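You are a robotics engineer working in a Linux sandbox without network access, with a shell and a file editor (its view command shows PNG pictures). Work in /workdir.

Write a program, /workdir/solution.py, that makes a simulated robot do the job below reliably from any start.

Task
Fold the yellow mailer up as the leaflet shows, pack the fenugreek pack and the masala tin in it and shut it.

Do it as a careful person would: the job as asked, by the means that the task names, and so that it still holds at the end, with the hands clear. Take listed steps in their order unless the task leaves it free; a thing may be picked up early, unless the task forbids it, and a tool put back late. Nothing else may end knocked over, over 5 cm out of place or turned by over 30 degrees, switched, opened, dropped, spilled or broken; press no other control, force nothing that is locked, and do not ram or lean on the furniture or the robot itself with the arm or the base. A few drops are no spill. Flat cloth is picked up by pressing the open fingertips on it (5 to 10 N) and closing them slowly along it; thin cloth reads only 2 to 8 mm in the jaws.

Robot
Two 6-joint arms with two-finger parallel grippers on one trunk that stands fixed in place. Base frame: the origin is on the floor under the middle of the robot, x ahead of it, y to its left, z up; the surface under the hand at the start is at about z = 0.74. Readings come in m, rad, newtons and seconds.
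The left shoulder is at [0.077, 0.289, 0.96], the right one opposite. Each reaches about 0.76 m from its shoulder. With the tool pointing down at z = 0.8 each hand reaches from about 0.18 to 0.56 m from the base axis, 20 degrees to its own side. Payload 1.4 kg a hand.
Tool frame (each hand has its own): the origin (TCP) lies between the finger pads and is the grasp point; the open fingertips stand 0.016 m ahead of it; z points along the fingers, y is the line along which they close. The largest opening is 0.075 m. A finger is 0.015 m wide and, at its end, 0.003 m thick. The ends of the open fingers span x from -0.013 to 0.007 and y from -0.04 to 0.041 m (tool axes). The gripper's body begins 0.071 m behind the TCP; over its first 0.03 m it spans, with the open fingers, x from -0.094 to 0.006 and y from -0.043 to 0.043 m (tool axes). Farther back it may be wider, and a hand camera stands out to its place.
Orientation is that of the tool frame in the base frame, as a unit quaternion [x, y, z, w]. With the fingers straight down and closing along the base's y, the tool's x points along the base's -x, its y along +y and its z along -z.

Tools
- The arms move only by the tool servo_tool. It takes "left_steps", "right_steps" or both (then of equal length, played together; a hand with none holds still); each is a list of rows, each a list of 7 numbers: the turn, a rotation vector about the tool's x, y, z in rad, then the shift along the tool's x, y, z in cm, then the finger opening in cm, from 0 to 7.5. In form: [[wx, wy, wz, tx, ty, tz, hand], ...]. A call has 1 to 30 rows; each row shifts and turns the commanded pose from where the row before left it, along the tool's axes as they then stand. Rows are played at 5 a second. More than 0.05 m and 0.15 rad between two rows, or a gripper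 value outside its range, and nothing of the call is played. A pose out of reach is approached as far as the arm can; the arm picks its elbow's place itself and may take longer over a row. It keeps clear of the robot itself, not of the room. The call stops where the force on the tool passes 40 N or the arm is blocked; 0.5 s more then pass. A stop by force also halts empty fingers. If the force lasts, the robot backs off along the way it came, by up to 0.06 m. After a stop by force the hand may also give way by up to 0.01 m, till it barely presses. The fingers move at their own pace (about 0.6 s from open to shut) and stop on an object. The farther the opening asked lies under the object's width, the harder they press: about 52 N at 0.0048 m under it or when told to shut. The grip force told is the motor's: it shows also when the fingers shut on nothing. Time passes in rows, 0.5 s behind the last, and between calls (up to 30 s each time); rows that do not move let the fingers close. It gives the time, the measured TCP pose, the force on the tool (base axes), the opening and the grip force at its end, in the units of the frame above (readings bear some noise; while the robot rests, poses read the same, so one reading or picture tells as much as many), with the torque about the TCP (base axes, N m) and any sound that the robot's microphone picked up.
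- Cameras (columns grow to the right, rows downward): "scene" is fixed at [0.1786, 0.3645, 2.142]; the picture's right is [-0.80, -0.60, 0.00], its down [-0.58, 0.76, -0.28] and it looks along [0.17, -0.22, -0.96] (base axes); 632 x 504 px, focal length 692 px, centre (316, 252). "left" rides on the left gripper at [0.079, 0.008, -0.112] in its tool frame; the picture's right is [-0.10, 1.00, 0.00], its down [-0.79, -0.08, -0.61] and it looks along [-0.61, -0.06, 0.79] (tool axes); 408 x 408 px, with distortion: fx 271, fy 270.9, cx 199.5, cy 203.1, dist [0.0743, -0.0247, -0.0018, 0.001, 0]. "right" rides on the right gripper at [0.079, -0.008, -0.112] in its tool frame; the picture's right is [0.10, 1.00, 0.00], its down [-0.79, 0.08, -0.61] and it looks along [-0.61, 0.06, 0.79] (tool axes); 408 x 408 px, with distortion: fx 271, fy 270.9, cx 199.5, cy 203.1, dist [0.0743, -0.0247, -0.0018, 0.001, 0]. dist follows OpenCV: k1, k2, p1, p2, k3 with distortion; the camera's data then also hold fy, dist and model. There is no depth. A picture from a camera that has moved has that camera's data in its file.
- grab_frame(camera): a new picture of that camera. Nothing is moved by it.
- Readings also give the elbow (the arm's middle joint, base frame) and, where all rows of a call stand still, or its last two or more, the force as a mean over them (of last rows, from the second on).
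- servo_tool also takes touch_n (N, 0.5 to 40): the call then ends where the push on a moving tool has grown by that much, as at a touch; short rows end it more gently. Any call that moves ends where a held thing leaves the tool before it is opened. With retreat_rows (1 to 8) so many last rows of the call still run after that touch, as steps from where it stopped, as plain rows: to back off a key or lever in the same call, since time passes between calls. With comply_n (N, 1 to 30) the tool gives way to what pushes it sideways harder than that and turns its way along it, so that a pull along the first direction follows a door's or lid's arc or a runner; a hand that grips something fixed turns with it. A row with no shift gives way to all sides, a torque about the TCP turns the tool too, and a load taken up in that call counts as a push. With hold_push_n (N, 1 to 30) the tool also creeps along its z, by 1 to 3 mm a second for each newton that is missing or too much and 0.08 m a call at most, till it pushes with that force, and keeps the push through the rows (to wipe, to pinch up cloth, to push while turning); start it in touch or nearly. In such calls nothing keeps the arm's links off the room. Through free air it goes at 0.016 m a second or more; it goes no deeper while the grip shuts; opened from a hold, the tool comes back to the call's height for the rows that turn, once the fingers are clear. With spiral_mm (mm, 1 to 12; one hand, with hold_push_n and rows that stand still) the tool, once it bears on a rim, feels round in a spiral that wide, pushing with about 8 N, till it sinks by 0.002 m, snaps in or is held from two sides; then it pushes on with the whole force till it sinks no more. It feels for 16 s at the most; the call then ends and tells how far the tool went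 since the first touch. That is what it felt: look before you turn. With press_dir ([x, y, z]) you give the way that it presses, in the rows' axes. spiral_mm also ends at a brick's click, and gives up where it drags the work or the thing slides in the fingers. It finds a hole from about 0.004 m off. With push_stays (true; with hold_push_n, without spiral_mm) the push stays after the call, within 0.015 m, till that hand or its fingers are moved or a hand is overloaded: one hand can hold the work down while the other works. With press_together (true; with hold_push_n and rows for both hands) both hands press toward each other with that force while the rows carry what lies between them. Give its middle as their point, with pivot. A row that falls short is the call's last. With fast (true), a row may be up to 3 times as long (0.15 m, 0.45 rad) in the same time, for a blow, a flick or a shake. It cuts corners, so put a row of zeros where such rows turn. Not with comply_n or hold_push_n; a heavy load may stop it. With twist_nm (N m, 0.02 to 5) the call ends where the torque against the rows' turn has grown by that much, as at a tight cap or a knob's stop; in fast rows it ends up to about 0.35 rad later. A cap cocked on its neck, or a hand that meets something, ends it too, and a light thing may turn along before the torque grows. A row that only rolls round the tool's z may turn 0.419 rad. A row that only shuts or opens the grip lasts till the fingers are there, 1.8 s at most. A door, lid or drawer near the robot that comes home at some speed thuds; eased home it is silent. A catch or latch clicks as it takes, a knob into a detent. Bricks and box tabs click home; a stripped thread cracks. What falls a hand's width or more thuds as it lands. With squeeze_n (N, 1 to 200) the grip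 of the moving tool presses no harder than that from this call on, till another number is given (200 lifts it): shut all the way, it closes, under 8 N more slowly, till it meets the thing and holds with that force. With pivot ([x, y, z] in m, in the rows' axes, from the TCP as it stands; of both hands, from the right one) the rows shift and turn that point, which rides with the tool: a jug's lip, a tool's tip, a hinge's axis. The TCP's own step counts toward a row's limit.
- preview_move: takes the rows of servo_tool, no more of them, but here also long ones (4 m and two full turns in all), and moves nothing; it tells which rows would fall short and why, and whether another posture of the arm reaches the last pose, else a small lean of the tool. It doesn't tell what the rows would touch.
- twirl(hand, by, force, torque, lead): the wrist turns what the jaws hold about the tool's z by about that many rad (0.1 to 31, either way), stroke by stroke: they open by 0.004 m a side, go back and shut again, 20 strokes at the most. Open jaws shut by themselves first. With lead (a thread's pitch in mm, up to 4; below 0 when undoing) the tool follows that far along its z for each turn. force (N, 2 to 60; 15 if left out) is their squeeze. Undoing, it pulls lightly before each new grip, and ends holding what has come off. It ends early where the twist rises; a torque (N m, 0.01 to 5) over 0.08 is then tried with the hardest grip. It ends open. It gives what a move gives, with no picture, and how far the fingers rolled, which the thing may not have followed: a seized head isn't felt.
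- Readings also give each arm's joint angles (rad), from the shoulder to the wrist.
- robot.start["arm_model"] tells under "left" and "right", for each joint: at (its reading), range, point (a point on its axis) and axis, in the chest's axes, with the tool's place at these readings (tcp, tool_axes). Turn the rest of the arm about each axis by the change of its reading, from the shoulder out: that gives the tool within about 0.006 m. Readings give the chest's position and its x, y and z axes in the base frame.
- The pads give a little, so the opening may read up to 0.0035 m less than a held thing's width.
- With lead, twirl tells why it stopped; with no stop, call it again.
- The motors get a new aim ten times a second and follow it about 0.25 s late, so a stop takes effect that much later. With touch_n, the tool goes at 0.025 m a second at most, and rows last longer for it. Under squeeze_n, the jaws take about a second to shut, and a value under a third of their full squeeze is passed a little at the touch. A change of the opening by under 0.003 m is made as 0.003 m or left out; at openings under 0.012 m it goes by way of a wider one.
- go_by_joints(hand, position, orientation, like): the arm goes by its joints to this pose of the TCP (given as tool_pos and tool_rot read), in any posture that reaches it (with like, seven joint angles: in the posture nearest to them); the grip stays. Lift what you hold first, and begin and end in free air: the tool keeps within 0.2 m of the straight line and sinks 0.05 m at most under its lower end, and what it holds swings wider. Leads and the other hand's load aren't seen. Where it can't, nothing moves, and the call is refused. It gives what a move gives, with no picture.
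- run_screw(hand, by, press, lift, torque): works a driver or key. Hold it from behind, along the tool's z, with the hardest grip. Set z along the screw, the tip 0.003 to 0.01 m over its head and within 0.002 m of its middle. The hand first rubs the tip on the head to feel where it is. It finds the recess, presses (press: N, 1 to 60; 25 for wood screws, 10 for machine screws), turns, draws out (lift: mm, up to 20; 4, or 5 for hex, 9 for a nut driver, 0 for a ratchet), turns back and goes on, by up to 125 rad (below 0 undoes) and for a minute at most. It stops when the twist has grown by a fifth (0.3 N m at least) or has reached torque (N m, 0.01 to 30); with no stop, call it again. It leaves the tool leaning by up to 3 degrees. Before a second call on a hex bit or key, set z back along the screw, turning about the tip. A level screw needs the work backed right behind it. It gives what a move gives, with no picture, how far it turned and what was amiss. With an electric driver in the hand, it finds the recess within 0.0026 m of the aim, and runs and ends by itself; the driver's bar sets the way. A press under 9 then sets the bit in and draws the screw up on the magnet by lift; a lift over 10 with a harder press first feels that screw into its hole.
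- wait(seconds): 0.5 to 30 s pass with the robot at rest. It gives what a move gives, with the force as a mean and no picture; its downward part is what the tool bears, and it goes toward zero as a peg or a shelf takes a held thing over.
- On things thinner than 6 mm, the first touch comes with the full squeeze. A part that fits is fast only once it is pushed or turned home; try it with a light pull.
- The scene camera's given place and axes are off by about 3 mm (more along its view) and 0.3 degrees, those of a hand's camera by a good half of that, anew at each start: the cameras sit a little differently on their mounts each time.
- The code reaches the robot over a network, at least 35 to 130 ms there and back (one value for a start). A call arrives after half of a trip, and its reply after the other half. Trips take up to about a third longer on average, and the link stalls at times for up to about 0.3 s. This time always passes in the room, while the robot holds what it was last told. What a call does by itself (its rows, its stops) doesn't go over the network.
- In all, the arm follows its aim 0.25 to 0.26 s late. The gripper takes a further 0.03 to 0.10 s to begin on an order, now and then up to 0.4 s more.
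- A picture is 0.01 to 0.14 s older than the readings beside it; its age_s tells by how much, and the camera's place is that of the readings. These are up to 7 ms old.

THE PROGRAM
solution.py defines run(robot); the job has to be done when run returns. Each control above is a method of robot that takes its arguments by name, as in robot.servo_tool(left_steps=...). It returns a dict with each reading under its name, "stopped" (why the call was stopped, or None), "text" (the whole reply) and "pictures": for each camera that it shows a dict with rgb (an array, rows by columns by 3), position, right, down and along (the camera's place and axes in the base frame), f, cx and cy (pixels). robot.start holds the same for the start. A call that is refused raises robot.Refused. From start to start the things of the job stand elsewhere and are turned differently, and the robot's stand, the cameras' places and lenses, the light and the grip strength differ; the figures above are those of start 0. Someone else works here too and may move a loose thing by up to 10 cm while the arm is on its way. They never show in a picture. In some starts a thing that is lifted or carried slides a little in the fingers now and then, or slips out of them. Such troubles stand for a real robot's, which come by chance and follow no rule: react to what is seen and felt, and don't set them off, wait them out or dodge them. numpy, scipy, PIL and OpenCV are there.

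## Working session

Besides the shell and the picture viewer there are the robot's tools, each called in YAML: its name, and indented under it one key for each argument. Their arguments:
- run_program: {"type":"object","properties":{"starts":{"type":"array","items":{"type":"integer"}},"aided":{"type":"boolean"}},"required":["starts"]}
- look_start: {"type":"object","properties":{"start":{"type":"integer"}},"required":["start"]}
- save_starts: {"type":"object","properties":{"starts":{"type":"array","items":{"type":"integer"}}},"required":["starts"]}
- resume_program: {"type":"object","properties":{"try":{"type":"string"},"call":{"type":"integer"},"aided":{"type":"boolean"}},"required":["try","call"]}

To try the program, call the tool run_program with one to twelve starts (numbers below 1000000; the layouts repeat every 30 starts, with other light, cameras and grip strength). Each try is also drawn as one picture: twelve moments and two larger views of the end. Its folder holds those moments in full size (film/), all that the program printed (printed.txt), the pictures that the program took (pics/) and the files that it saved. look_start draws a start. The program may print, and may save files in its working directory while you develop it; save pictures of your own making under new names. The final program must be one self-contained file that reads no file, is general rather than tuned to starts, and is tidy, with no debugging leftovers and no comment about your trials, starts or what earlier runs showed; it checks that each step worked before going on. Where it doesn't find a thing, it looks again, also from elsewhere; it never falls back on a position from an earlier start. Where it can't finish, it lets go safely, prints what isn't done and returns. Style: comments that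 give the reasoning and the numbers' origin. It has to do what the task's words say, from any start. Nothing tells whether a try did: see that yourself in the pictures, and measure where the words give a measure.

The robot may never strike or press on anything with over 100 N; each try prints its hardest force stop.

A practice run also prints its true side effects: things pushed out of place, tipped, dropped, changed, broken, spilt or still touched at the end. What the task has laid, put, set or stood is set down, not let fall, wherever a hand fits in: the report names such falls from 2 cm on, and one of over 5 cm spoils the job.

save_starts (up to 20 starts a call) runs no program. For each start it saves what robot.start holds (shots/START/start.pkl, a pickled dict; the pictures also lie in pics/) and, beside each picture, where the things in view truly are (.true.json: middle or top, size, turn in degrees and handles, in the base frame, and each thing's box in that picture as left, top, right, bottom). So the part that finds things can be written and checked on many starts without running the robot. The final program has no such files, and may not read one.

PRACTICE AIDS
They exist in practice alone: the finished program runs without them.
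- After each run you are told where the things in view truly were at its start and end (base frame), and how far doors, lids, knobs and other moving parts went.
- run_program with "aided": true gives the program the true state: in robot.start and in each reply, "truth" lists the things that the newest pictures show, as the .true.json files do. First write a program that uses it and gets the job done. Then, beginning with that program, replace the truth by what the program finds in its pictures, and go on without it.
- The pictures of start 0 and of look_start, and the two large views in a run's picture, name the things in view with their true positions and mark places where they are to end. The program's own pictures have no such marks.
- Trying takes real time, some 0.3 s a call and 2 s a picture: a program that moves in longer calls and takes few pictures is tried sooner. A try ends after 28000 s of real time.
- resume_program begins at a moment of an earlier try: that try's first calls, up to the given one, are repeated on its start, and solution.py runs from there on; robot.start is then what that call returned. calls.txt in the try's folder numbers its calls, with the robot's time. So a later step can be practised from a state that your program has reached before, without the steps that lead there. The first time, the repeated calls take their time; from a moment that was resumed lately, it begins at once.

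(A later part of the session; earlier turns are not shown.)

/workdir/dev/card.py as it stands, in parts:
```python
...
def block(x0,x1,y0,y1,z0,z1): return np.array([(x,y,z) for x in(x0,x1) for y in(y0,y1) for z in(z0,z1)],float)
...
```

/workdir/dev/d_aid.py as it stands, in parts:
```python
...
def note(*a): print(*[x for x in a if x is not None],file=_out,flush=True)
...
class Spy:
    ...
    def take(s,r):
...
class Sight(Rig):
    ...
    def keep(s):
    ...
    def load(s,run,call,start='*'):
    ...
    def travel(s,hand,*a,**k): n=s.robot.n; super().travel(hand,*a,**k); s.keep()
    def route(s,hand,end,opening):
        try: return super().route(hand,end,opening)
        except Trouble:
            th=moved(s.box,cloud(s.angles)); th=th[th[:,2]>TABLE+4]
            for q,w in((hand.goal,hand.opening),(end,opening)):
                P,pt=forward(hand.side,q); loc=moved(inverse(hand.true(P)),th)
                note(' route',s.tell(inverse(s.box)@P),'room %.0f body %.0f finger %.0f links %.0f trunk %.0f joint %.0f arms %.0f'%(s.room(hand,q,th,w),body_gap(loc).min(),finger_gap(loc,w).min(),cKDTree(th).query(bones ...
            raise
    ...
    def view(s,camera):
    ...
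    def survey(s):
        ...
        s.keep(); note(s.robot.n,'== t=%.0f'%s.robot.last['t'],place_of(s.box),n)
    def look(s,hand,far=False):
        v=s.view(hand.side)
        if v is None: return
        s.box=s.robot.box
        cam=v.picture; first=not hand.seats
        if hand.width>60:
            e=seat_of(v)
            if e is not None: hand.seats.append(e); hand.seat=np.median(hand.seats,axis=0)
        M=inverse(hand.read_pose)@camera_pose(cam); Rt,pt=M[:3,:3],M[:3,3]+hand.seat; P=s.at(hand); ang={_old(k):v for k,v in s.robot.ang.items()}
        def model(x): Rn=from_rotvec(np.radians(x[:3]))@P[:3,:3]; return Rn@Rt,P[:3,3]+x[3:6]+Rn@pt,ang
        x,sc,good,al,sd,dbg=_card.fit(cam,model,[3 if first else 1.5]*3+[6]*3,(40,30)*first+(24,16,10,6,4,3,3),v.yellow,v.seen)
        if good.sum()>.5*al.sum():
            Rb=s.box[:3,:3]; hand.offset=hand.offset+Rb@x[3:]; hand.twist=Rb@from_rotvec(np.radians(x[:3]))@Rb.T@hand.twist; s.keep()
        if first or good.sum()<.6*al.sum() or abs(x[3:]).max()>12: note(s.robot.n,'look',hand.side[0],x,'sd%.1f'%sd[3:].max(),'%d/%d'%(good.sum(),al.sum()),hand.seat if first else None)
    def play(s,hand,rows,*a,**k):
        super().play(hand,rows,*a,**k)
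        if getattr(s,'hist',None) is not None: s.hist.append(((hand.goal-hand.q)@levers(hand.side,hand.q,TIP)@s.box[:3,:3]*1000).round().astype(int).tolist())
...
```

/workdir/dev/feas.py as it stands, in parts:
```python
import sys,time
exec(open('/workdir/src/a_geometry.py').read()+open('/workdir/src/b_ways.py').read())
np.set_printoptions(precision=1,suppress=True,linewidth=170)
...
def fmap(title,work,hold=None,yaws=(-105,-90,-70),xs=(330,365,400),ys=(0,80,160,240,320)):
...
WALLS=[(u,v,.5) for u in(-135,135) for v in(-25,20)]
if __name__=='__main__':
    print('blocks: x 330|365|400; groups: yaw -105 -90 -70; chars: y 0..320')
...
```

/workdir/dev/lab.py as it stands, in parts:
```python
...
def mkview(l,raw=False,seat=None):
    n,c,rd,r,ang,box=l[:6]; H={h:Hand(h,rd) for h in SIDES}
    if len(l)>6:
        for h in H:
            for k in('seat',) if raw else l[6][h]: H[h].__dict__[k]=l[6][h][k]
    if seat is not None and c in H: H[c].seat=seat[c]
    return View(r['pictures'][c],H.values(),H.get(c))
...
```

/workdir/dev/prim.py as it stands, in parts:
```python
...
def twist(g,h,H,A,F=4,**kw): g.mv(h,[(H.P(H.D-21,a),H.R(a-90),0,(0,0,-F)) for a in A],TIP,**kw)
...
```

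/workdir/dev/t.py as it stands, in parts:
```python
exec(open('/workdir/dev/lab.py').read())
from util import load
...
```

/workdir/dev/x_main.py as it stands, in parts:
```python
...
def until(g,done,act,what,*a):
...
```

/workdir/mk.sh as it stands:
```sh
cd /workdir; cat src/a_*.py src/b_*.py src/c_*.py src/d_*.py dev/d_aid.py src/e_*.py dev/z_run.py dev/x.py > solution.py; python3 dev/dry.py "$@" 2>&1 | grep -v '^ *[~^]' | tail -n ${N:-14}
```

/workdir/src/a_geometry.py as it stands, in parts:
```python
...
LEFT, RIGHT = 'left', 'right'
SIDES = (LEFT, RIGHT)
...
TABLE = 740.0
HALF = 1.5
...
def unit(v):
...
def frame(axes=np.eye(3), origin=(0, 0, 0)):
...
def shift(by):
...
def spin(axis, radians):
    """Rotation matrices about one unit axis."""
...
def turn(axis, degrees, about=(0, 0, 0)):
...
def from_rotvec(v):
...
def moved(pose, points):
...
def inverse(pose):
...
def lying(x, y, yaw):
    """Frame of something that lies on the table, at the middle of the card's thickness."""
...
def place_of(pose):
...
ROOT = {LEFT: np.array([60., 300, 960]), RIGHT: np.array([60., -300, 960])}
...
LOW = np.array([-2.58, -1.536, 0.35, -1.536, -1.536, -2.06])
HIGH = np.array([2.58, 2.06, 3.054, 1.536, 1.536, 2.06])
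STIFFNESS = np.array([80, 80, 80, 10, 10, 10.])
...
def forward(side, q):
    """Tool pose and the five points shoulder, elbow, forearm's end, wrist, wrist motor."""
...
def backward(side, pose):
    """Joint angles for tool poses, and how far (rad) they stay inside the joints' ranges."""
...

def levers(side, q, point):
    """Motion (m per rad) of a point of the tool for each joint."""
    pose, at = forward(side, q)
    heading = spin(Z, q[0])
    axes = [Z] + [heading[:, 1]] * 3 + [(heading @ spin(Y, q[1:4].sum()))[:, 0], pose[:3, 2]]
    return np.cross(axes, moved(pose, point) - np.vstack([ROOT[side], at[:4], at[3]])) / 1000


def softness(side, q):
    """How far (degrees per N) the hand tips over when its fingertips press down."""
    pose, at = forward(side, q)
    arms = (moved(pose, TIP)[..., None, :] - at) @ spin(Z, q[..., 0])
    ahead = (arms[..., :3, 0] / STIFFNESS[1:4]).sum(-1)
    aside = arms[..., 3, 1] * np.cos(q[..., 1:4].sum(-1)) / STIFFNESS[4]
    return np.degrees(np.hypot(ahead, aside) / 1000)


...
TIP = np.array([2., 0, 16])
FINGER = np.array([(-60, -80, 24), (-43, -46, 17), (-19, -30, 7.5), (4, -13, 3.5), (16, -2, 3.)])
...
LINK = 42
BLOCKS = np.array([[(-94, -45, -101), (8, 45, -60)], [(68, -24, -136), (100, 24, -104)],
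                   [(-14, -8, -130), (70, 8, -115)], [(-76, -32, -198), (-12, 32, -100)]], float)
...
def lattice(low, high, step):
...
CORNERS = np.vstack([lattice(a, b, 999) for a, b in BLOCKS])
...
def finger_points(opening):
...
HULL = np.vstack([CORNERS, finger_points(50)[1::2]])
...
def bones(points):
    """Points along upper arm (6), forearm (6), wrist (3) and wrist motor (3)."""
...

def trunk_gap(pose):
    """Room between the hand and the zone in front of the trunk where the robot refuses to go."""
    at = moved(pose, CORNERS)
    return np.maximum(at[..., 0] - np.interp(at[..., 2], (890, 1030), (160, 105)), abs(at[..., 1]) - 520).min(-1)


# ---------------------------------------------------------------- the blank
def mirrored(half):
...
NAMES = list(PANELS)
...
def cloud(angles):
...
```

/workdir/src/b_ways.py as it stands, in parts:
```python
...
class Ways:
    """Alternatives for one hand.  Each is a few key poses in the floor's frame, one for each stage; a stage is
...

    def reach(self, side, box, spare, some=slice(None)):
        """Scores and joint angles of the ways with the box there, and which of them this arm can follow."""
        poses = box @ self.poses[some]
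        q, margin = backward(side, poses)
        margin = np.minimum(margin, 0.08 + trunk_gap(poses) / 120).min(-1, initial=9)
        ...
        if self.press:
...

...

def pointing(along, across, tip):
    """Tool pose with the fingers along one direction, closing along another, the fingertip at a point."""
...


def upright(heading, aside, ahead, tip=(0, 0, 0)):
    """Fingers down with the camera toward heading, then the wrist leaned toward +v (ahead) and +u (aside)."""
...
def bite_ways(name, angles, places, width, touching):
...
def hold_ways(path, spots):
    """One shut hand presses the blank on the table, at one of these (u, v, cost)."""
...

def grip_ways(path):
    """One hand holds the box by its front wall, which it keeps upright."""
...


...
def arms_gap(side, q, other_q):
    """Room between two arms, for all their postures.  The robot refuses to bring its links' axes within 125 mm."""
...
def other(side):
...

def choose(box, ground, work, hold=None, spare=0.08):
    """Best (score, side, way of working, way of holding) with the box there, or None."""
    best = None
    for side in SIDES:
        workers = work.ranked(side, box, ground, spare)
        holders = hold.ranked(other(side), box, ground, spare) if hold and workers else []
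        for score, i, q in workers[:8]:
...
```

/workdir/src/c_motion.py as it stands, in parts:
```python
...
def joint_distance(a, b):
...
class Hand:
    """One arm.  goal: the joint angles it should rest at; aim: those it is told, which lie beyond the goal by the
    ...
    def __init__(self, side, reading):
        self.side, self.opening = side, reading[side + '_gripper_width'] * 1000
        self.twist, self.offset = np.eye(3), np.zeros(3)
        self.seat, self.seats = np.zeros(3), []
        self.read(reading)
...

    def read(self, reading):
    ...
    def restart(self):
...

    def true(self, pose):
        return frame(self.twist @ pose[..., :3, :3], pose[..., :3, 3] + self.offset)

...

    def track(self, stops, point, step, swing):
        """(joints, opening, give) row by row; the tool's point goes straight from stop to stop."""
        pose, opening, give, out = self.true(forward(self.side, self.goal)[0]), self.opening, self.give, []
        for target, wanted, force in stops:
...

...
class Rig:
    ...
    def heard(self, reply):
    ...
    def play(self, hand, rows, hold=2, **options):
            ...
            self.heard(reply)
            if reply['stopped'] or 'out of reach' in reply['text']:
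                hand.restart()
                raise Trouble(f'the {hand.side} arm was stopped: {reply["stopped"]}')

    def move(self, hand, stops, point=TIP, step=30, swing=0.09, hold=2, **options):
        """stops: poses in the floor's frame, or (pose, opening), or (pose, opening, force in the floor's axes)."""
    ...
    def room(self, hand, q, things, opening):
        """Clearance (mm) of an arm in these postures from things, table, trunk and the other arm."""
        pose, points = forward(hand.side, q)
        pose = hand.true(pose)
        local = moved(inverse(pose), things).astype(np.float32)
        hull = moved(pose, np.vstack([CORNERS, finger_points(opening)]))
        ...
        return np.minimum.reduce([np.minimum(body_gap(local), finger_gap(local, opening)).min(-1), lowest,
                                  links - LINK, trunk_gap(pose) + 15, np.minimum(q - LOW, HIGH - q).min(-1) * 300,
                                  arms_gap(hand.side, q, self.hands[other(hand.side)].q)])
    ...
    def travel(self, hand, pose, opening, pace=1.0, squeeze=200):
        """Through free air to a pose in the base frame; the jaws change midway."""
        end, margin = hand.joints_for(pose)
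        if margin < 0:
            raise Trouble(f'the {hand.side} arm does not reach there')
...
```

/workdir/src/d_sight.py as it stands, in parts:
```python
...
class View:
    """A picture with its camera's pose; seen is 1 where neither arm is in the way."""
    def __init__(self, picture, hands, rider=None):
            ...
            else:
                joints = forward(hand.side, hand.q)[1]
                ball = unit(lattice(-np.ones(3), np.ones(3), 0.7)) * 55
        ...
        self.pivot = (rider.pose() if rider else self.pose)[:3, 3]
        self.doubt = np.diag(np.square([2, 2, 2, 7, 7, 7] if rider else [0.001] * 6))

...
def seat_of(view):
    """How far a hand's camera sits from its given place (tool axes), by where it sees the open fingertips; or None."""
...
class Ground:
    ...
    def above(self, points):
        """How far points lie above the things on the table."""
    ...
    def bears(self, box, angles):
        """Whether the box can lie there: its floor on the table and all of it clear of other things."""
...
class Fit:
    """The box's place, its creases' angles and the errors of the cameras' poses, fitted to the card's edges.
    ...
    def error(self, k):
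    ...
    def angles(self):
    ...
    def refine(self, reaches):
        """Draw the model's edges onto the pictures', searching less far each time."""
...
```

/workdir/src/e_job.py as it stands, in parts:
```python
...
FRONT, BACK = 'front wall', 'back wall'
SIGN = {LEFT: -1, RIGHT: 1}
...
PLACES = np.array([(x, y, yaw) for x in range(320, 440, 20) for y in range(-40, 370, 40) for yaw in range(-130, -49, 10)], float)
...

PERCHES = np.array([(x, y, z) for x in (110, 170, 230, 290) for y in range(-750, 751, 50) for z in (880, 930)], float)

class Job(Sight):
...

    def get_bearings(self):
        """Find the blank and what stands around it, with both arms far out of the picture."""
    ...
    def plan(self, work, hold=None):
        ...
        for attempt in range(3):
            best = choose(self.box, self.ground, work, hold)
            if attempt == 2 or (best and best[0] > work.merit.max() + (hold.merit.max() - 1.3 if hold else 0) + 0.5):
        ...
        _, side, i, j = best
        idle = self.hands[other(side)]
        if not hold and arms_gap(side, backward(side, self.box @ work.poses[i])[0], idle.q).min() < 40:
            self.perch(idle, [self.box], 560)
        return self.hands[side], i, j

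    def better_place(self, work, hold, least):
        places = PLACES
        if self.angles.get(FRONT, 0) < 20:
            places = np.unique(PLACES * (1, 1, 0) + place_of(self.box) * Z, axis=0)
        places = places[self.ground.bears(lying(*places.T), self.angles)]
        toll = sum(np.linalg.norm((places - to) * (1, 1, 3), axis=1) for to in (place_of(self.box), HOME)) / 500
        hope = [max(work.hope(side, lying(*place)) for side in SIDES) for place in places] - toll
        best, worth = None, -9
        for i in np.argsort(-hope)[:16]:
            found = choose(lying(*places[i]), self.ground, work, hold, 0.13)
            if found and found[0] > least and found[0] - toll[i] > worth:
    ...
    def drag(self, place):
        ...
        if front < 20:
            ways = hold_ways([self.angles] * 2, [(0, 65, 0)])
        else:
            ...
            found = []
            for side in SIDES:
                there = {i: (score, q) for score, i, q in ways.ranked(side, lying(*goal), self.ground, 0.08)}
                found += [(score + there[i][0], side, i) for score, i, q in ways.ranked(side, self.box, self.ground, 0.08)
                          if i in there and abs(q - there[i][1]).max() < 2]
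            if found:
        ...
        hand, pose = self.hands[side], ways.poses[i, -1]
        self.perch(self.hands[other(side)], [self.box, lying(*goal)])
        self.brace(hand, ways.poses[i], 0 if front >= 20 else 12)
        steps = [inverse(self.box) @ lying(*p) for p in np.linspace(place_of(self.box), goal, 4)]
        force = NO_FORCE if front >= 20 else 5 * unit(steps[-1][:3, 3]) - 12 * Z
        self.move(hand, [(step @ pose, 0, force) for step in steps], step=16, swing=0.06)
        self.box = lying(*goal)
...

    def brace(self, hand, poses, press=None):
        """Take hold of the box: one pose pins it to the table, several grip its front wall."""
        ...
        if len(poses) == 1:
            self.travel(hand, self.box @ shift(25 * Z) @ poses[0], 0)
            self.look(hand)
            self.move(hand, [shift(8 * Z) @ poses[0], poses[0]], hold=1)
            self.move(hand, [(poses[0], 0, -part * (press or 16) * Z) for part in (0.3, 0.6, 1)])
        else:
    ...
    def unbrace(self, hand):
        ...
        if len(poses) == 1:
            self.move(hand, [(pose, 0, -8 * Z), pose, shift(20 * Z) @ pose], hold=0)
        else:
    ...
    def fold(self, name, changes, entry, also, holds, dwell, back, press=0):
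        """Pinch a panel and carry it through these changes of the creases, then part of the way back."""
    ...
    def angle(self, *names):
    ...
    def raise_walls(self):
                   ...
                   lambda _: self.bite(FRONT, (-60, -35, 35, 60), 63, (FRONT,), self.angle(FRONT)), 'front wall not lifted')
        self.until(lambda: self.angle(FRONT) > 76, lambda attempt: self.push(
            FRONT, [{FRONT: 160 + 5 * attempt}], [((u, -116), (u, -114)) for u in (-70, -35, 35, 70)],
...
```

View /workdir/v/a.png

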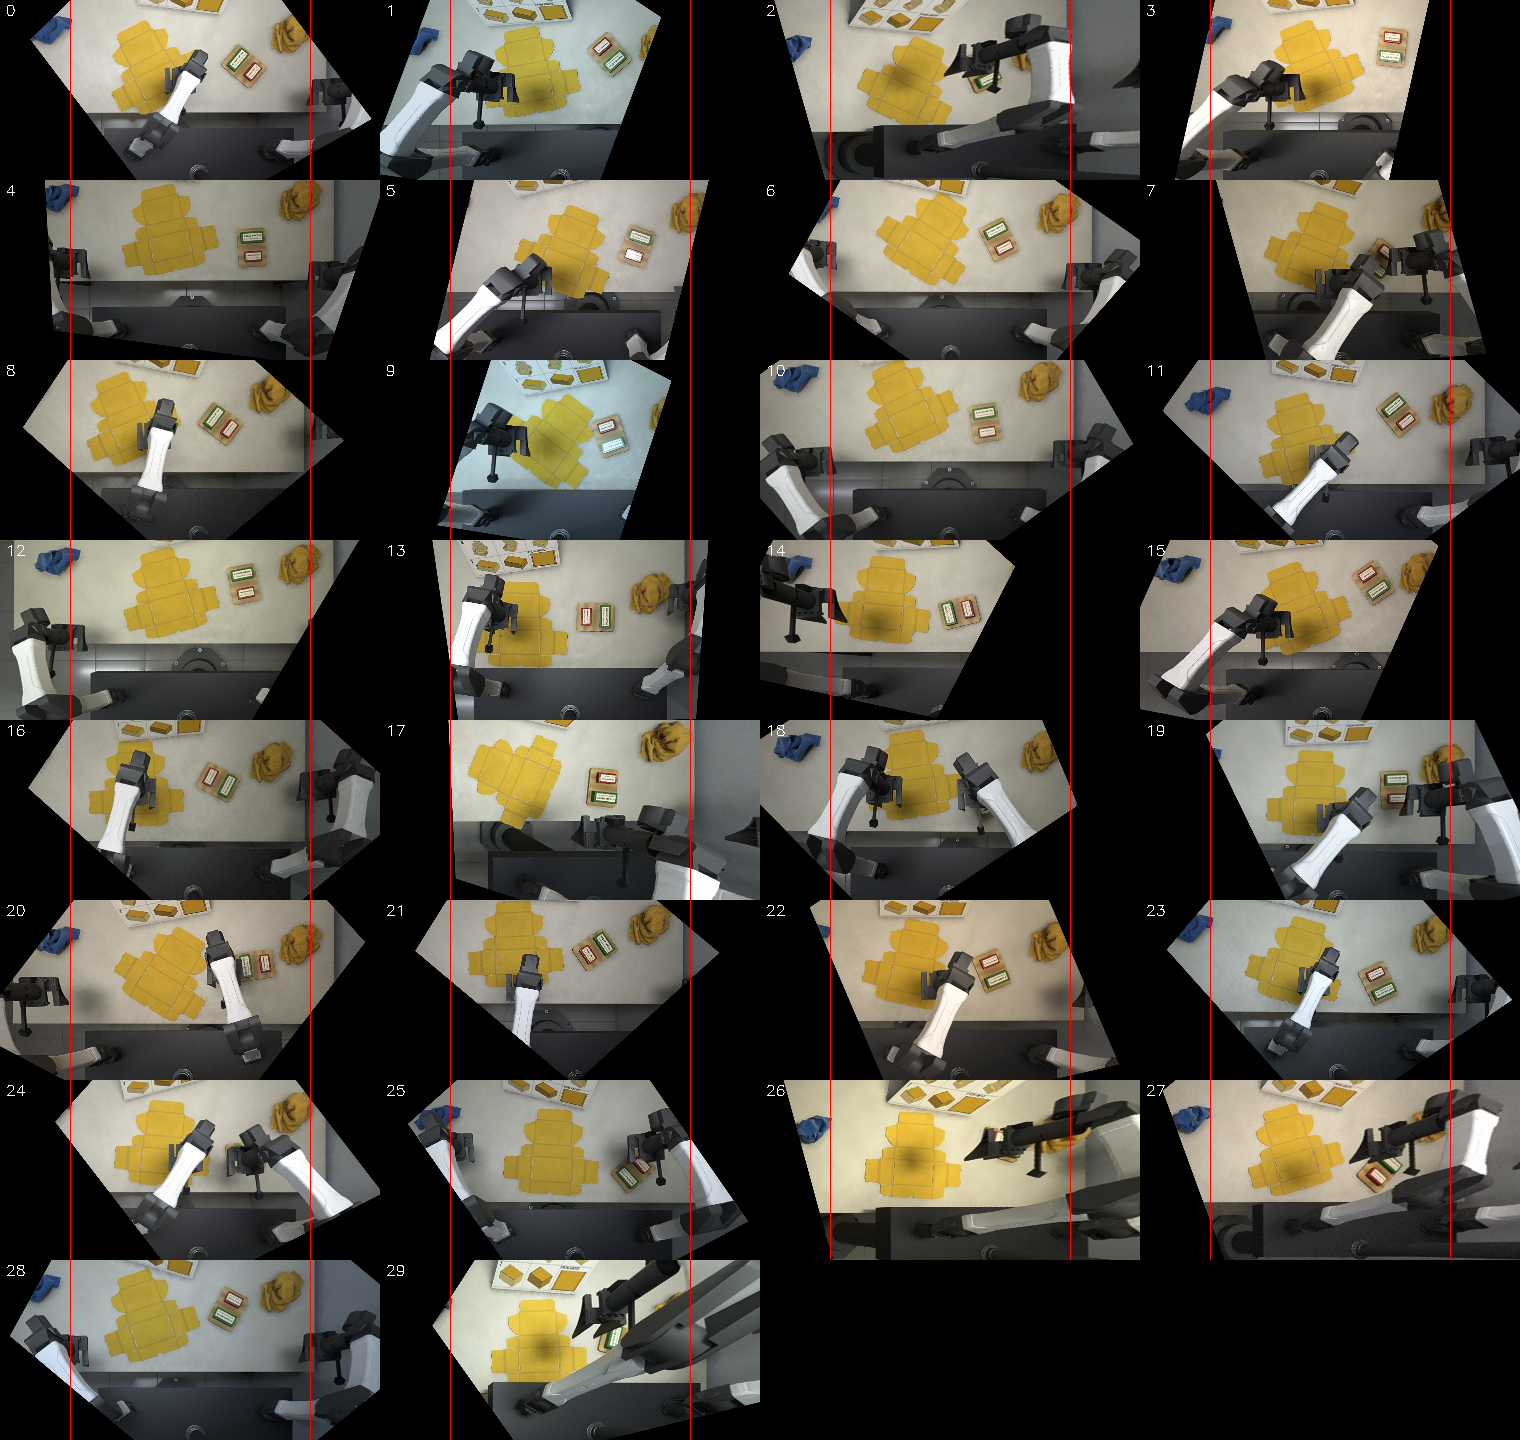

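```bash
cd /workdir; cp dev/x_main.py dev/x.py; python3 - <<'EOF'
import re
def sub(f,a,b,n=1):
    s=open(f).read(); assert s.count(a)>=1,(f,a); open(f,'w').write(s.replace(a,b) if n==0 else s.replace(a,b,n))
def between(f,a,b,new):
    s=open(f).read(); i=s.index(a); j=s.index(b,i); open(f,'w').write(s[:i]+new+s[j:])
A='src/a_geometry.py'
between(A,'def levers(','def softness','''def hinges(side, q):
    """The joints' axes and a point on each."""
    pose, at = forward(side, q)
    heading = spin(Z, q[..., 0])
    bend, swing = heading[..., 1], (heading @ spin(Y, q[..., 1:4].sum(-1)))[..., 0]
    return (np.stack([heading[..., 2], bend, bend, bend, swing, pose[..., :3, 2]], -2),
            np.concatenate([0 * at[..., :1, :] + ROOT[side], at[..., (0, 1, 2, 3, 3), :]], -2))


def levers(side, q, point):
    """Motion (m per rad) of a point of the tool for each joint."""
    axes, anchors = hinges(side, q)
    return np.cross(axes, moved(forward(side, q)[0], point)[..., None, :] - anchors) / 1000


''')
between(A,'def trunk_gap','# ---------------------------------------------------------------- the blank','''GUARDED = np.vstack([CORNERS, finger_points(75).reshape(2, len(FINGER), 4, 3)[:, (0, -1), 1::2].reshape(-1, 3)])


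def trunk_gap(pose):
    """Room between the hand and where it may not go: the robot's stand and the arms' feet, which the robot refuses
    to come within 22 mm of, and the room's side walls."""
    x, y, z = np.moveaxis(moved(pose, GUARDED), -1, 0)
    stand = np.linalg.norm(np.maximum([x - 146, abs(y) - 426, z - 851], 0), axis=0)
    foot = np.linalg.norm([x - 60, abs(y) - 300, np.maximum(z - 980, 0)], axis=0) - 51
    return np.minimum.reduce([stand - 22, foot - 22, x - 40, y + 570, 720 - y]).min(-1)


''')
B='src/b_ways.py'
between(B,'    def reach(self','def pointing','''    def reach(self, hand, box, spare, some=slice(None)):
        """Scores and joint angles of the ways with the box there, and which of them this arm can follow."""
        poses = box @ self.poses[some]
        q, margin = hand.roughly(poses)
        margin = np.minimum(margin, 0.08 + (trunk_gap(poses) - 5 - 1.5 * self.press) / 120).min(-1, initial=9)
        score = self.merit[some] + np.minimum(margin, 0.35) / 0.35
        if self.press:
            score -= np.maximum(softness(hand.side, q[:, 0]) * self.press - 8, 0) / 10
        return score, q, np.flatnonzero((margin > spare) & (abs(np.diff(q, axis=1)).max((1, 2), initial=0) < 1.7))

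    def hope(self, hand, box):
        """A quick guess at the best score, from a sample of the ways."""
        score, _, good = self.reach(hand, box, 0.13, np.argsort(-self.merit)[::len(self.merit) // 100 + 1])
        return score[good].max(initial=-9)

    def ranked(self, hand, box, ground, spare):
        """(score, index, joints) of the ways that this arm can follow with its links clear of the card, best first."""
        side = hand.side
        score, q, good = self.reach(hand, box, spare)
        if self.press:
            tips = moved(box @ self.poses[good, 0], TIP + np.outer((-1, 1), Y) * self.stages[0][1] / 2)
            good = good[tips[..., 0].min(-1) > ground.edge + 12]
        good = good[np.argsort(-score[good])[:100]]
        aimed = forward(side, q[good] - levers(side, q[good], TIP)[..., 2] * self.press / STIFFNESS)[0]
        good = good[(ground.above(moved(box @ self.poses[good], HULL)).min((1, 2)) > 3) & (trunk_gap(aimed).min(-1) > 12)]
        links = moved(inverse(box), bones(forward(side, q[good])[1])[..., 8:, :])
        gap = np.min([tree.query(links[:, i], distance_upper_bound=LINK + 20)[0].min(-1)
                      for i, tree in enumerate(self.trees)], 0) - LINK
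        score[good] -= np.maximum(20 - gap, 0) / 40
        return [(score[i], i, q[i]) for i in sorted(good[gap > 0], key=lambda i: -score[i])]


''')
sub(B,'def choose(box, ground','def choose(hands, box, ground')
sub(B,'workers = work.ranked(side,','workers = work.ranked(hands[side],')
sub(B,'hold.ranked(other(side),','hold.ranked(hands[other(side)],')
C='src/c_motion.py'
sub(C,"""        self.twist, self.offset = np.eye(3), np.zeros(3)
""","""        self.fault, self.doubt = np.zeros(9), np.diag(np.square([1.2, 1.2, 1.2, 2.5, 2.5, 2.5, 6, 6, 1.5]))
        self.twist, self.offset = np.eye(3), np.zeros(3)
""")
between(C,'    def true(self','    def track','''    def placed(self, q):
        """Where the tool and the links truly are at these readings."""
        pose, points = forward(self.side, q + np.radians(self.fault[:6]))
        return frame(self.twist @ pose[..., :3, :3], pose[..., :3, 3] + self.fault[6:] + self.offset), points + self.fault[6:]

    def pose(self):
        return self.placed(self.q)[0]

    def roughly(self, pose):
        q = backward(self.side, shift(-self.fault[6:]) @ pose)[0] - np.radians(self.fault[:6])
        return q, np.minimum(q - LOW, HIGH - q).min(-1)

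    def joints_for(self, pose):
        return self.roughly(frame(self.twist.T @ pose[:3, :3], pose[:3, 3] - self.offset))

    def effects(self):
        """How the tool turns (degrees) and shifts (mm) with each fault."""
        axes, anchors = hinges(self.side, self.q)
        return np.block([[axes.T, np.zeros((3, 3))], [np.radians(np.cross(axes, self.pose()[:3, 3] - anchors)).T, np.eye(3)]])

    def spread(self):
        return self.effects() @ self.doubt @ self.effects().T + np.diag(np.square([0.5] * 3 + [2] * 3))

    def learn(self, error, left):
        """A picture has shown the tool off by this error, but for the covariance left.  What the faults can explain
        of it holds everywhere; the rest holds around here."""
        pose, spread = self.pose(), self.spread()
        gain = self.doubt @ self.effects().T @ np.linalg.inv(spread)
        self.fault = self.fault + gain @ error
        self.doubt = self.doubt - gain @ (spread - left) @ gain.T + np.diag(np.square([0.04] * 6 + [0.2] * 3))
        now = self.pose()
        self.twist = from_rotvec(np.radians(error[:3])) @ pose[:3, :3] @ now[:3, :3].T @ self.twist
        self.offset = self.offset + pose[:3, 3] + error[3:] - now[:3, 3]

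''')
sub(C,"self.true(forward(self.side, self.goal)[0]), self.opening","self.placed(self.goal)[0], self.opening")
sub(C,"""            if reply['stopped'] or 'out of reach' in reply['text']:
                hand.restart()
""","""            if reply['stopped'] or 'out of reach' in reply['text']:
                if not reply['stopped']:
                    self.start_afresh(hand)
                hand.restart()
""")
sub(C,"    def move(self, hand, stops,","""    def start_afresh(self, hand):
        \"\"\"After a row has fallen short, only a move to a given pose tells where the arm is being sent.\"\"\"
        try:
            self.heard(self.robot.go_by_joints(
                hand=hand.side, position=list(hand.read_pose[:3, 3] / 1000 + 0.004 * Z),
                orientation=list(Rotation.from_matrix(hand.read_pose[:3, :3]).as_quat())))
        except self.robot.Refused:
            pass

    def move(self, hand, stops,""")
sub(C,"""        pose, points = forward(hand.side, q)
        pose = hand.true(pose)
""","""        pose, points = hand.placed(q)
""")
sub(C,"trunk_gap(pose) + 15,","trunk_gap(pose) + 5,")
sub(C,"""        end, margin = hand.joints_for(pose)
        if margin < 0:""","""        hand.twist, hand.offset = np.eye(3), np.zeros(3)
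        end, margin = hand.joints_for(pose)
        if margin < 0:""")
D='src/d_sight.py'
sub(D,"joints = forward(hand.side, hand.q)[1]","joints = hand.placed(hand.q)[1]")
sub(D,"self.doubt = np.diag(np.square([2, 2, 2, 7, 7, 7] if rider else [0.001] * 6))","self.doubt = rider.spread() if rider else np.eye(6) / 1e6")
E='src/e_job.py'
between(E,'PERCHES = ','    def get_bearings','''PERCHES = lattice((100, -520, 960), (460, 680, 1140), 60)


def aimed(eyes, target, roll):
    """Tool poses that put the camera at these places and the target into the free upper half of its picture."""
    along = unit(target - eyes)
    level = unit(np.cross(Z, along))
    axes = np.stack([np.cross(level, along), level, along], -1) @ spin(Z, np.radians(roll)) @ spin(Y, np.radians(17))
    return frame(axes, eyes) @ shift((-79, 0, 112))


class Job(Sight):
    def perch(self, hand, boxes, far=400, watch=None, shun=None):
        """Send a hand to wait beside the box, with its camera on it, out of the scene camera's way and clear of the
        postures that the other arm is to take."""
        points = np.vstack([moved(box, cloud(self.angles)[::20]) for box in boxes])
        target, watch = moved(boxes[-1], (0, 45, 20)), points if watch is None else watch
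        poses = np.vstack([aimed(PERCHES, target, roll) for roll in (-40, 0, 40, 140, 180, 220)])
        q, margin = hand.roughly(poses)
        good = (margin > 0.15) & (trunk_gap(poses) > 25) & ((poses[:, 1, 3] - target[1]) * SIGN[hand.side] < -100)
        poses, q = poses[good], q[good]
        hull, links = moved(poses, HULL), bones(forward(hand.side, q)[1])
        near = cKDTree(points).query(hull[:, ::3])[0].min(-1)
        arm = np.concatenate([links[:, 3:], moved(poses, BLOCKS.mean(1)), poses[:, None, :3, 3]], 1) - self.eye
        aside = np.sqrt(np.maximum((arm ** 2).sum(-1)[..., None] - (arm @ unit(watch - self.eye).T) ** 2, 0)).min(1)
        sight = moved(poses, (79, 0, -112)) - target
        cost = 12 * (aside < 65).mean(1) + abs(np.linalg.norm(sight, axis=1) - far) / 80 + abs(unit(sight)[:, 2] - 0.62) * 4 \\
            + np.maximum(150 - near, 0) / 25 + joint_distance(q, hand.goal) / 600 \\
            + 99 * ((self.ground.above(hull).min(-1) < 30) | (hull[..., 2].min(-1) < TABLE + 60) | (links[..., 1].min(-1) < -560))
        best = np.argsort(cost)[:300]
        others = [self.hands[other(hand.side)].q, *([] if shun is None else shun)]
        gap = np.min([arms_gap(hand.side, q[best], one) for one in others], 0)
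        best = best[(cost[best] + np.maximum(70 - gap, 0) / 5).argmin()]
        if joint_distance(q[best], hand.goal) > 30:
            self.travel(hand, poses[best], 75)

    def review(self):
        """Both hands aside, the one that lies on top first, and a look with all three cameras."""
        for hand in sorted(self.hands.values(), key=lambda hand: -hand.pose()[2, 3]):
            self.perch(hand, [self.box])
        self.survey()

''')
sub(E,'choose(self.box','choose(self.hands, self.box')
sub(E,'choose(lying','choose(self.hands, lying')
sub(E,"""        idle = self.hands[other(side)]
        if not hold and arms_gap(side, backward(side, self.box @ work.poses[i])[0], idle.q).min() < 40:
            self.perch(idle, [self.box], 560)
""","""        idle, q = self.hands[other(side)], self.hands[side].roughly(self.box @ work.poses[i])[0]
        if not hold and arms_gap(side, q, idle.q).min() < 50:
            self.perch(idle, [self.box], shun=q)
""")
sub(E,"work.hope(side, lying(*place)) for side in SIDES","work.hope(hand, lying(*place)) for hand in self.hands.values()")
sub(E,"""            for side in SIDES:
                there = {i: (score, q) for score, i, q in ways.ranked(side, lying(*goal), self.ground, 0.08)}
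                found += [(score + there[i][0], side, i) for score, i, q in ways.ranked(side, self.box, self.ground, 0.08)
""","""            for side, hand in self.hands.items():
                there = {i: (score, q) for score, i, q in ways.ranked(hand, lying(*goal), self.ground, 0.08)}
                found += [(score + there[i][0], side, i) for score, i, q in ways.ranked(hand, self.box, self.ground, 0.08)
""")
sub(E,"self.perch(self.hands[other(side)], [self.box, lying(*goal)])","self.perch(self.hands[other(side)], [self.box, lying(*goal)], shun=hand.roughly(np.array([self.box, lying(*goal)]) @ pose)[0])")
between(E,"        self.until(lambda: self.angle(FRONT) > 76","        for side in SIDES:\n            names","""        self.until(lambda: self.angle(FRONT) > 74, lambda attempt: self.fold(
            FRONT, [{FRONT: 135 + 3 * attempt}], {FRONT: max(70, self.angle(FRONT))}, (), None, 12, 0.2, 8), 'front wall not up', 2)
""")
F='dev/d_aid.py'
between(F,"    def look(s,hand,far=False):","    def play(s","""    def look(s,hand,far=False):
        v=s.view(hand.side)
        if v is None: return
        s.box=s.robot.box; first=not hand.seats
        if hand.width>60:
            e=seat_of(v)
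            if e is not None: hand.seats.append(e); hand.seat=np.median(hand.seats,axis=0); v=View(v.picture,s.hands.values(),hand)
        f=Fit([v],place_of(s.box),s.robot.ang,[.5,.5,.4]+[.5]*len(NAMES))
        try: f.refine((40,30)*first+(24,16,10,6,4,3,2,2))
        except Trouble: note('look: nothing'); return
        e=f.error(0); C=np.linalg.inv(f.sureness)[e,e]
        if f.met.mean()>.4: hand.learn(f.x[e],C); s.keep()
        if first or f.met.mean()<.5 or abs(f.x[e][3:]).max()>6: note(s.robot.n,'look',hand.side[0],f.x[e],'%.2f of %d'%(f.met.mean(),len(f.met)),hand.seat if first else None)
""")
sub(F,"P,pt=forward(hand.side,q); loc=moved(inverse(hand.true(P)),th)","P,pt=hand.placed(q); loc=moved(inverse(P),th)")
sub('dev/lab.py',"for k in('seat',) if raw else l[6][h]:","for k in('seat',) if raw else l[6][h]:")
sub('dev/feas.py',"open('/workdir/src/b_ways.py').read())","open('/workdir/src/b_ways.py').read()+open('/workdir/src/c_motion.py').read())\nimport pickle; HANDS={h:Hand(h,pickle.load(open('/workdir/shots/0/start.pkl','rb'))) for h in SIDES}")
sub('dev/feas.py',"choose(lying","choose(HANDS,lying")
EOF
N=70 sh mk.sh 19
```

```text
edge 196
-- front wall not lifted 0
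TROUBLE no way to get at it
-- front wall not lifted 1
TROUBLE no way to get at it
-- front wall not lifted 2
TROUBLE no way to get at it
-- front wall not lifted 3
TROUBLE no way to get at it
TROUBLE front wall not lifted 44 s sim, 2 s cpu
```

```bash
cd /workdir; cat > dev/t.py <<'EOF'
exec(open('/workdir/dev/feas.py').read().replace("__name__=='__main__'","0"))
FW='front wall'; w=bite_ways(FW,{},(-60,-35,35,60),63,(FW,))
fmap('FW bite',w,xs=(340,360,380,400,420,460))
h=HANDS[LEFT]
for x in (354,400):
    box=lying(x,83,-92); s,q,g=w.reach(h,box,.08); print(len(g),trunk_gap(box@w.poses).min(-1).round()[:48], h.roughly(box@w.poses)[1].min(-1).round(2)[:48])
EOF
python3 dev/t.py
```

```text
FW bite                n=48/None room 45 RLlll  .....  LLLLL | RLLLL  LLLLL  LLLLL | RRLLL  LLLLL  LLLLL | RRrLL  LLLLL  LLLLL | RRrlL  lllll  LLLLL | RRr.l  lll..  LLLLl 0.0s
3 [28. 27. 27. 27. 28. 28. 31. 30. 30. 29. 29. 29. 27. 27. 26. 26. 27. 27. 30. 30. 29. 29. 28. 28. 24. 24. 24. 24. 24. 25. 28. 27. 27. 26. 26. 26. 24. 23. 23. 23. 23. 24.
 27. 26. 26. 25. 25. 25.] [ 0.   0.1  0.2  0.3  0.4  0.4  0.3  0.2  0.  -0.1 -0.3 -0.4 -0.1  0.1  0.2  0.3  0.4  0.4  0.2  0.1 -0.1 -0.2 -0.4 -0.5 -0.4 -0.1  0.   0.2  0.4  0.5 -0.1 -0.2 -0.3
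 -0.4 -0.5 -0.6 -0.5 -0.3 -0.   0.2  0.4  0.6 -0.2 -0.3 -0.3 -0.4 -0.5 -0.6]
15 [74. 73. 73. 73. 74. 74. 77. 76. 76. 75. 75. 75. 73. 73. 72. 72. 73. 73. 76. 76. 75. 75. 74. 74. 70. 70. 70. 70. 70. 71. 74. 73. 73. 72. 72. 72. 70. 69. 69. 69. 69. 70.
 73. 72. 72. 71. 71. 71.] [-0.2 -0.1  0.   0.1  0.2  0.3  0.3  0.2  0.1 -0.  -0.2 -0.3 -0.3 -0.1 -0.   0.1  0.2  0.3  0.2  0.1  0.  -0.1 -0.2 -0.4 -0.5 -0.5 -0.2  0.   0.2  0.4 -0.  -0.1 -0.2
 -0.3 -0.4 -0.7 -0.5 -0.5 -0.4 -0.   0.2  0.4 -0.1 -0.2 -0.2 -0.3 -0.6 -0.7]
```

```bash
cd /workdir; cat > dev/ed.py <<'EOF'
def sub(f,a,b,n=1):
    s=open(f).read(); assert s.count(a)>=1,(f,a); open(f,'w').write(s.replace(a,b) if n==0 else s.replace(a,b,n))
def between(f,a,b,new):
    s=open(f).read(); i=s.index(a); j=s.index(b,i) if b else len(s); open(f,'w').write(s[:i]+new+s[j:])
A,B,C,D,E,F,XX='src/a_geometry.py','src/b_ways.py','src/c_motion.py','src/d_sight.py','src/e_job.py','dev/d_aid.py','dev/x.py'
EOF
python3 - <<'EOF'
exec(open('dev/ed.py').read())
sub(B,"(trunk_gap(poses) - 5 - 1.5 * self.press) / 120","(trunk_gap(poses) - 5 - self.press / 2) / 120")
sub(B,"def grip_ways(path):","""def slide_ways(angles):
    \"\"\"Both fingertips press on the flat blank, well apart, so that they can turn it too.\"\"\"
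    options = [([shift((0, v, HALF)) @ upright(heading, 0, 0) @ turn(Y, lean, TIP)], abs(lean) / 100 + abs(v - 35) / 200, None)
               for v in (0, 35, 90) for heading in range(0, 360, 30) for lean in (-20, 0, 20)]
    return Ways(options, [(angles, 70, ())], 12)


def grip_ways(path):""")
sub(E,"""        places = PLACES
        if self.angles.get(FRONT, 0) < 20:
            places = np.unique(PLACES * (1, 1, 0) + place_of(self.box) * Z, axis=0)
        places = places[self.ground.bears(lying(*places.T), self.angles)]
""","""        places = PLACES[self.ground.bears(lying(*PLACES.T), self.angles)]
""")
sub(E,"hold_ways([self.angles] * 2, [(0, 65, 0)])","slide_ways(self.angles)")
sub(E,"self.brace(hand, ways.poses[i], 0 if front >= 20 else 12)","self.brace(hand, ways.poses[i], *((12, 70) if front < 20 else (0,)))")
sub(E,"[(step @ pose, 0, force) for step in steps]","[(step @ pose, None, force) for step in steps]")
sub(E,"def brace(self, hand, poses, press=None):","def brace(self, hand, poses, press=None, opening=0):")
sub(E,"self.travel(hand, self.box @ shift(25 * Z) @ poses[0], 0)","self.travel(hand, self.box @ shift(25 * Z) @ poses[0], opening)")
sub(E,"[(poses[0], 0, -part","[(poses[0], None, -part")
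sub(E,"[(pose, 0, -8 * Z), pose,","[(pose, None, -8 * Z), pose,")
EOF
N=70 sh mk.sh 19
```

```text
edge 196
-- front wall not lifted 0
drag [348.  84. -92.] [360. 160. -60.]
plan 2.00 left room 24 [60 -88 14 h-176 l-12,20]
-- front wall not up 0
drag [360. 160. -60.] [380. 160. -50.]
plan 1.69 left room 9 [52 -98 23 h175 l-15,-19]
-- left inner wall not lifted 0
drag [380. 160. -50.] [340. 120. -90.]
plan 2.00 left room 15 [-199 8 14 h-94 l20,-12]
-- right inner wall not lifted 0
plan 2.00 left room 15 [199 8 14 h-86 l-20,-12]
-- lid not lifted 0
drag [340. 120. -90.] [ 320.  160. -100.]
plan 1.90 left room 40 [114 199 12 h-86 l-20,-12]
-- lid not lifted 1
plan 1.09 right room 10 [-135 -25 2 h0 l-15,-10] [125 180 10 h-81 l34,15]
-- lid not up 0
drag [ 320.  160. -100.] [ 320.  160. -120.]
plan 0.77 right room 13 [-158 0 2 h-93 l-30,5] [60 227 137 h-33 l42,20]
-- back wall not up 0
plan 0.72 right room 11 [-158 0 2 h-85 l-29,-10] [78 106 73 h-94 l38,30]
-- left front ear not in 0
drag [ 320.  160. -120.] [ 320.  120. -110.]
plan 1.39 left room 7 [80 -30 2 h0 l-0,5] [-143 -78 21 h0 l-29,-10]
-- left back ear not in 0
plan 0.60 left room 7 [125 10 2 h0 l-0,-10] [-147 81 36 h-0 l-44,-10]
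-- right front ear not in 0
drag [ 320.  120. -110.] [380. 160. -70.]
plan 1.42 right room 11 [-40 -30 2 h-90 l-0,-10] [143 -79 21 h36 l44,-10]
-- right back ear not in 0
plan 0.23 right room 6 [-125 -20 1 h0 l-15,5] [147 87 32 h180 l44,-10]
-- back wall leans 0
drag [380. 160. -70.] [320. 120. -90.]
plan 0.16 right room 15 [40 -30 2 h180 l-0,-10] [60 109 209 h-86 l45,5]
-- right wall not locked 0
drag [320. 120. -90.] [360. 160. -80.]
plan 1.28 right room 8 [-86 -65 78 h180 l-30,-0] [222 0 14 h-117 l37,-35]
-- left wall not locked 0
drag [360. 160. -80.] [ 360.  160. -100.]
plan 1.31 left room 13 [74 -65 76 h0 l45,-0] [-222 -12 14 h-71 l-42,-25]
dry ok 776 s sim, 45 s cpu
```

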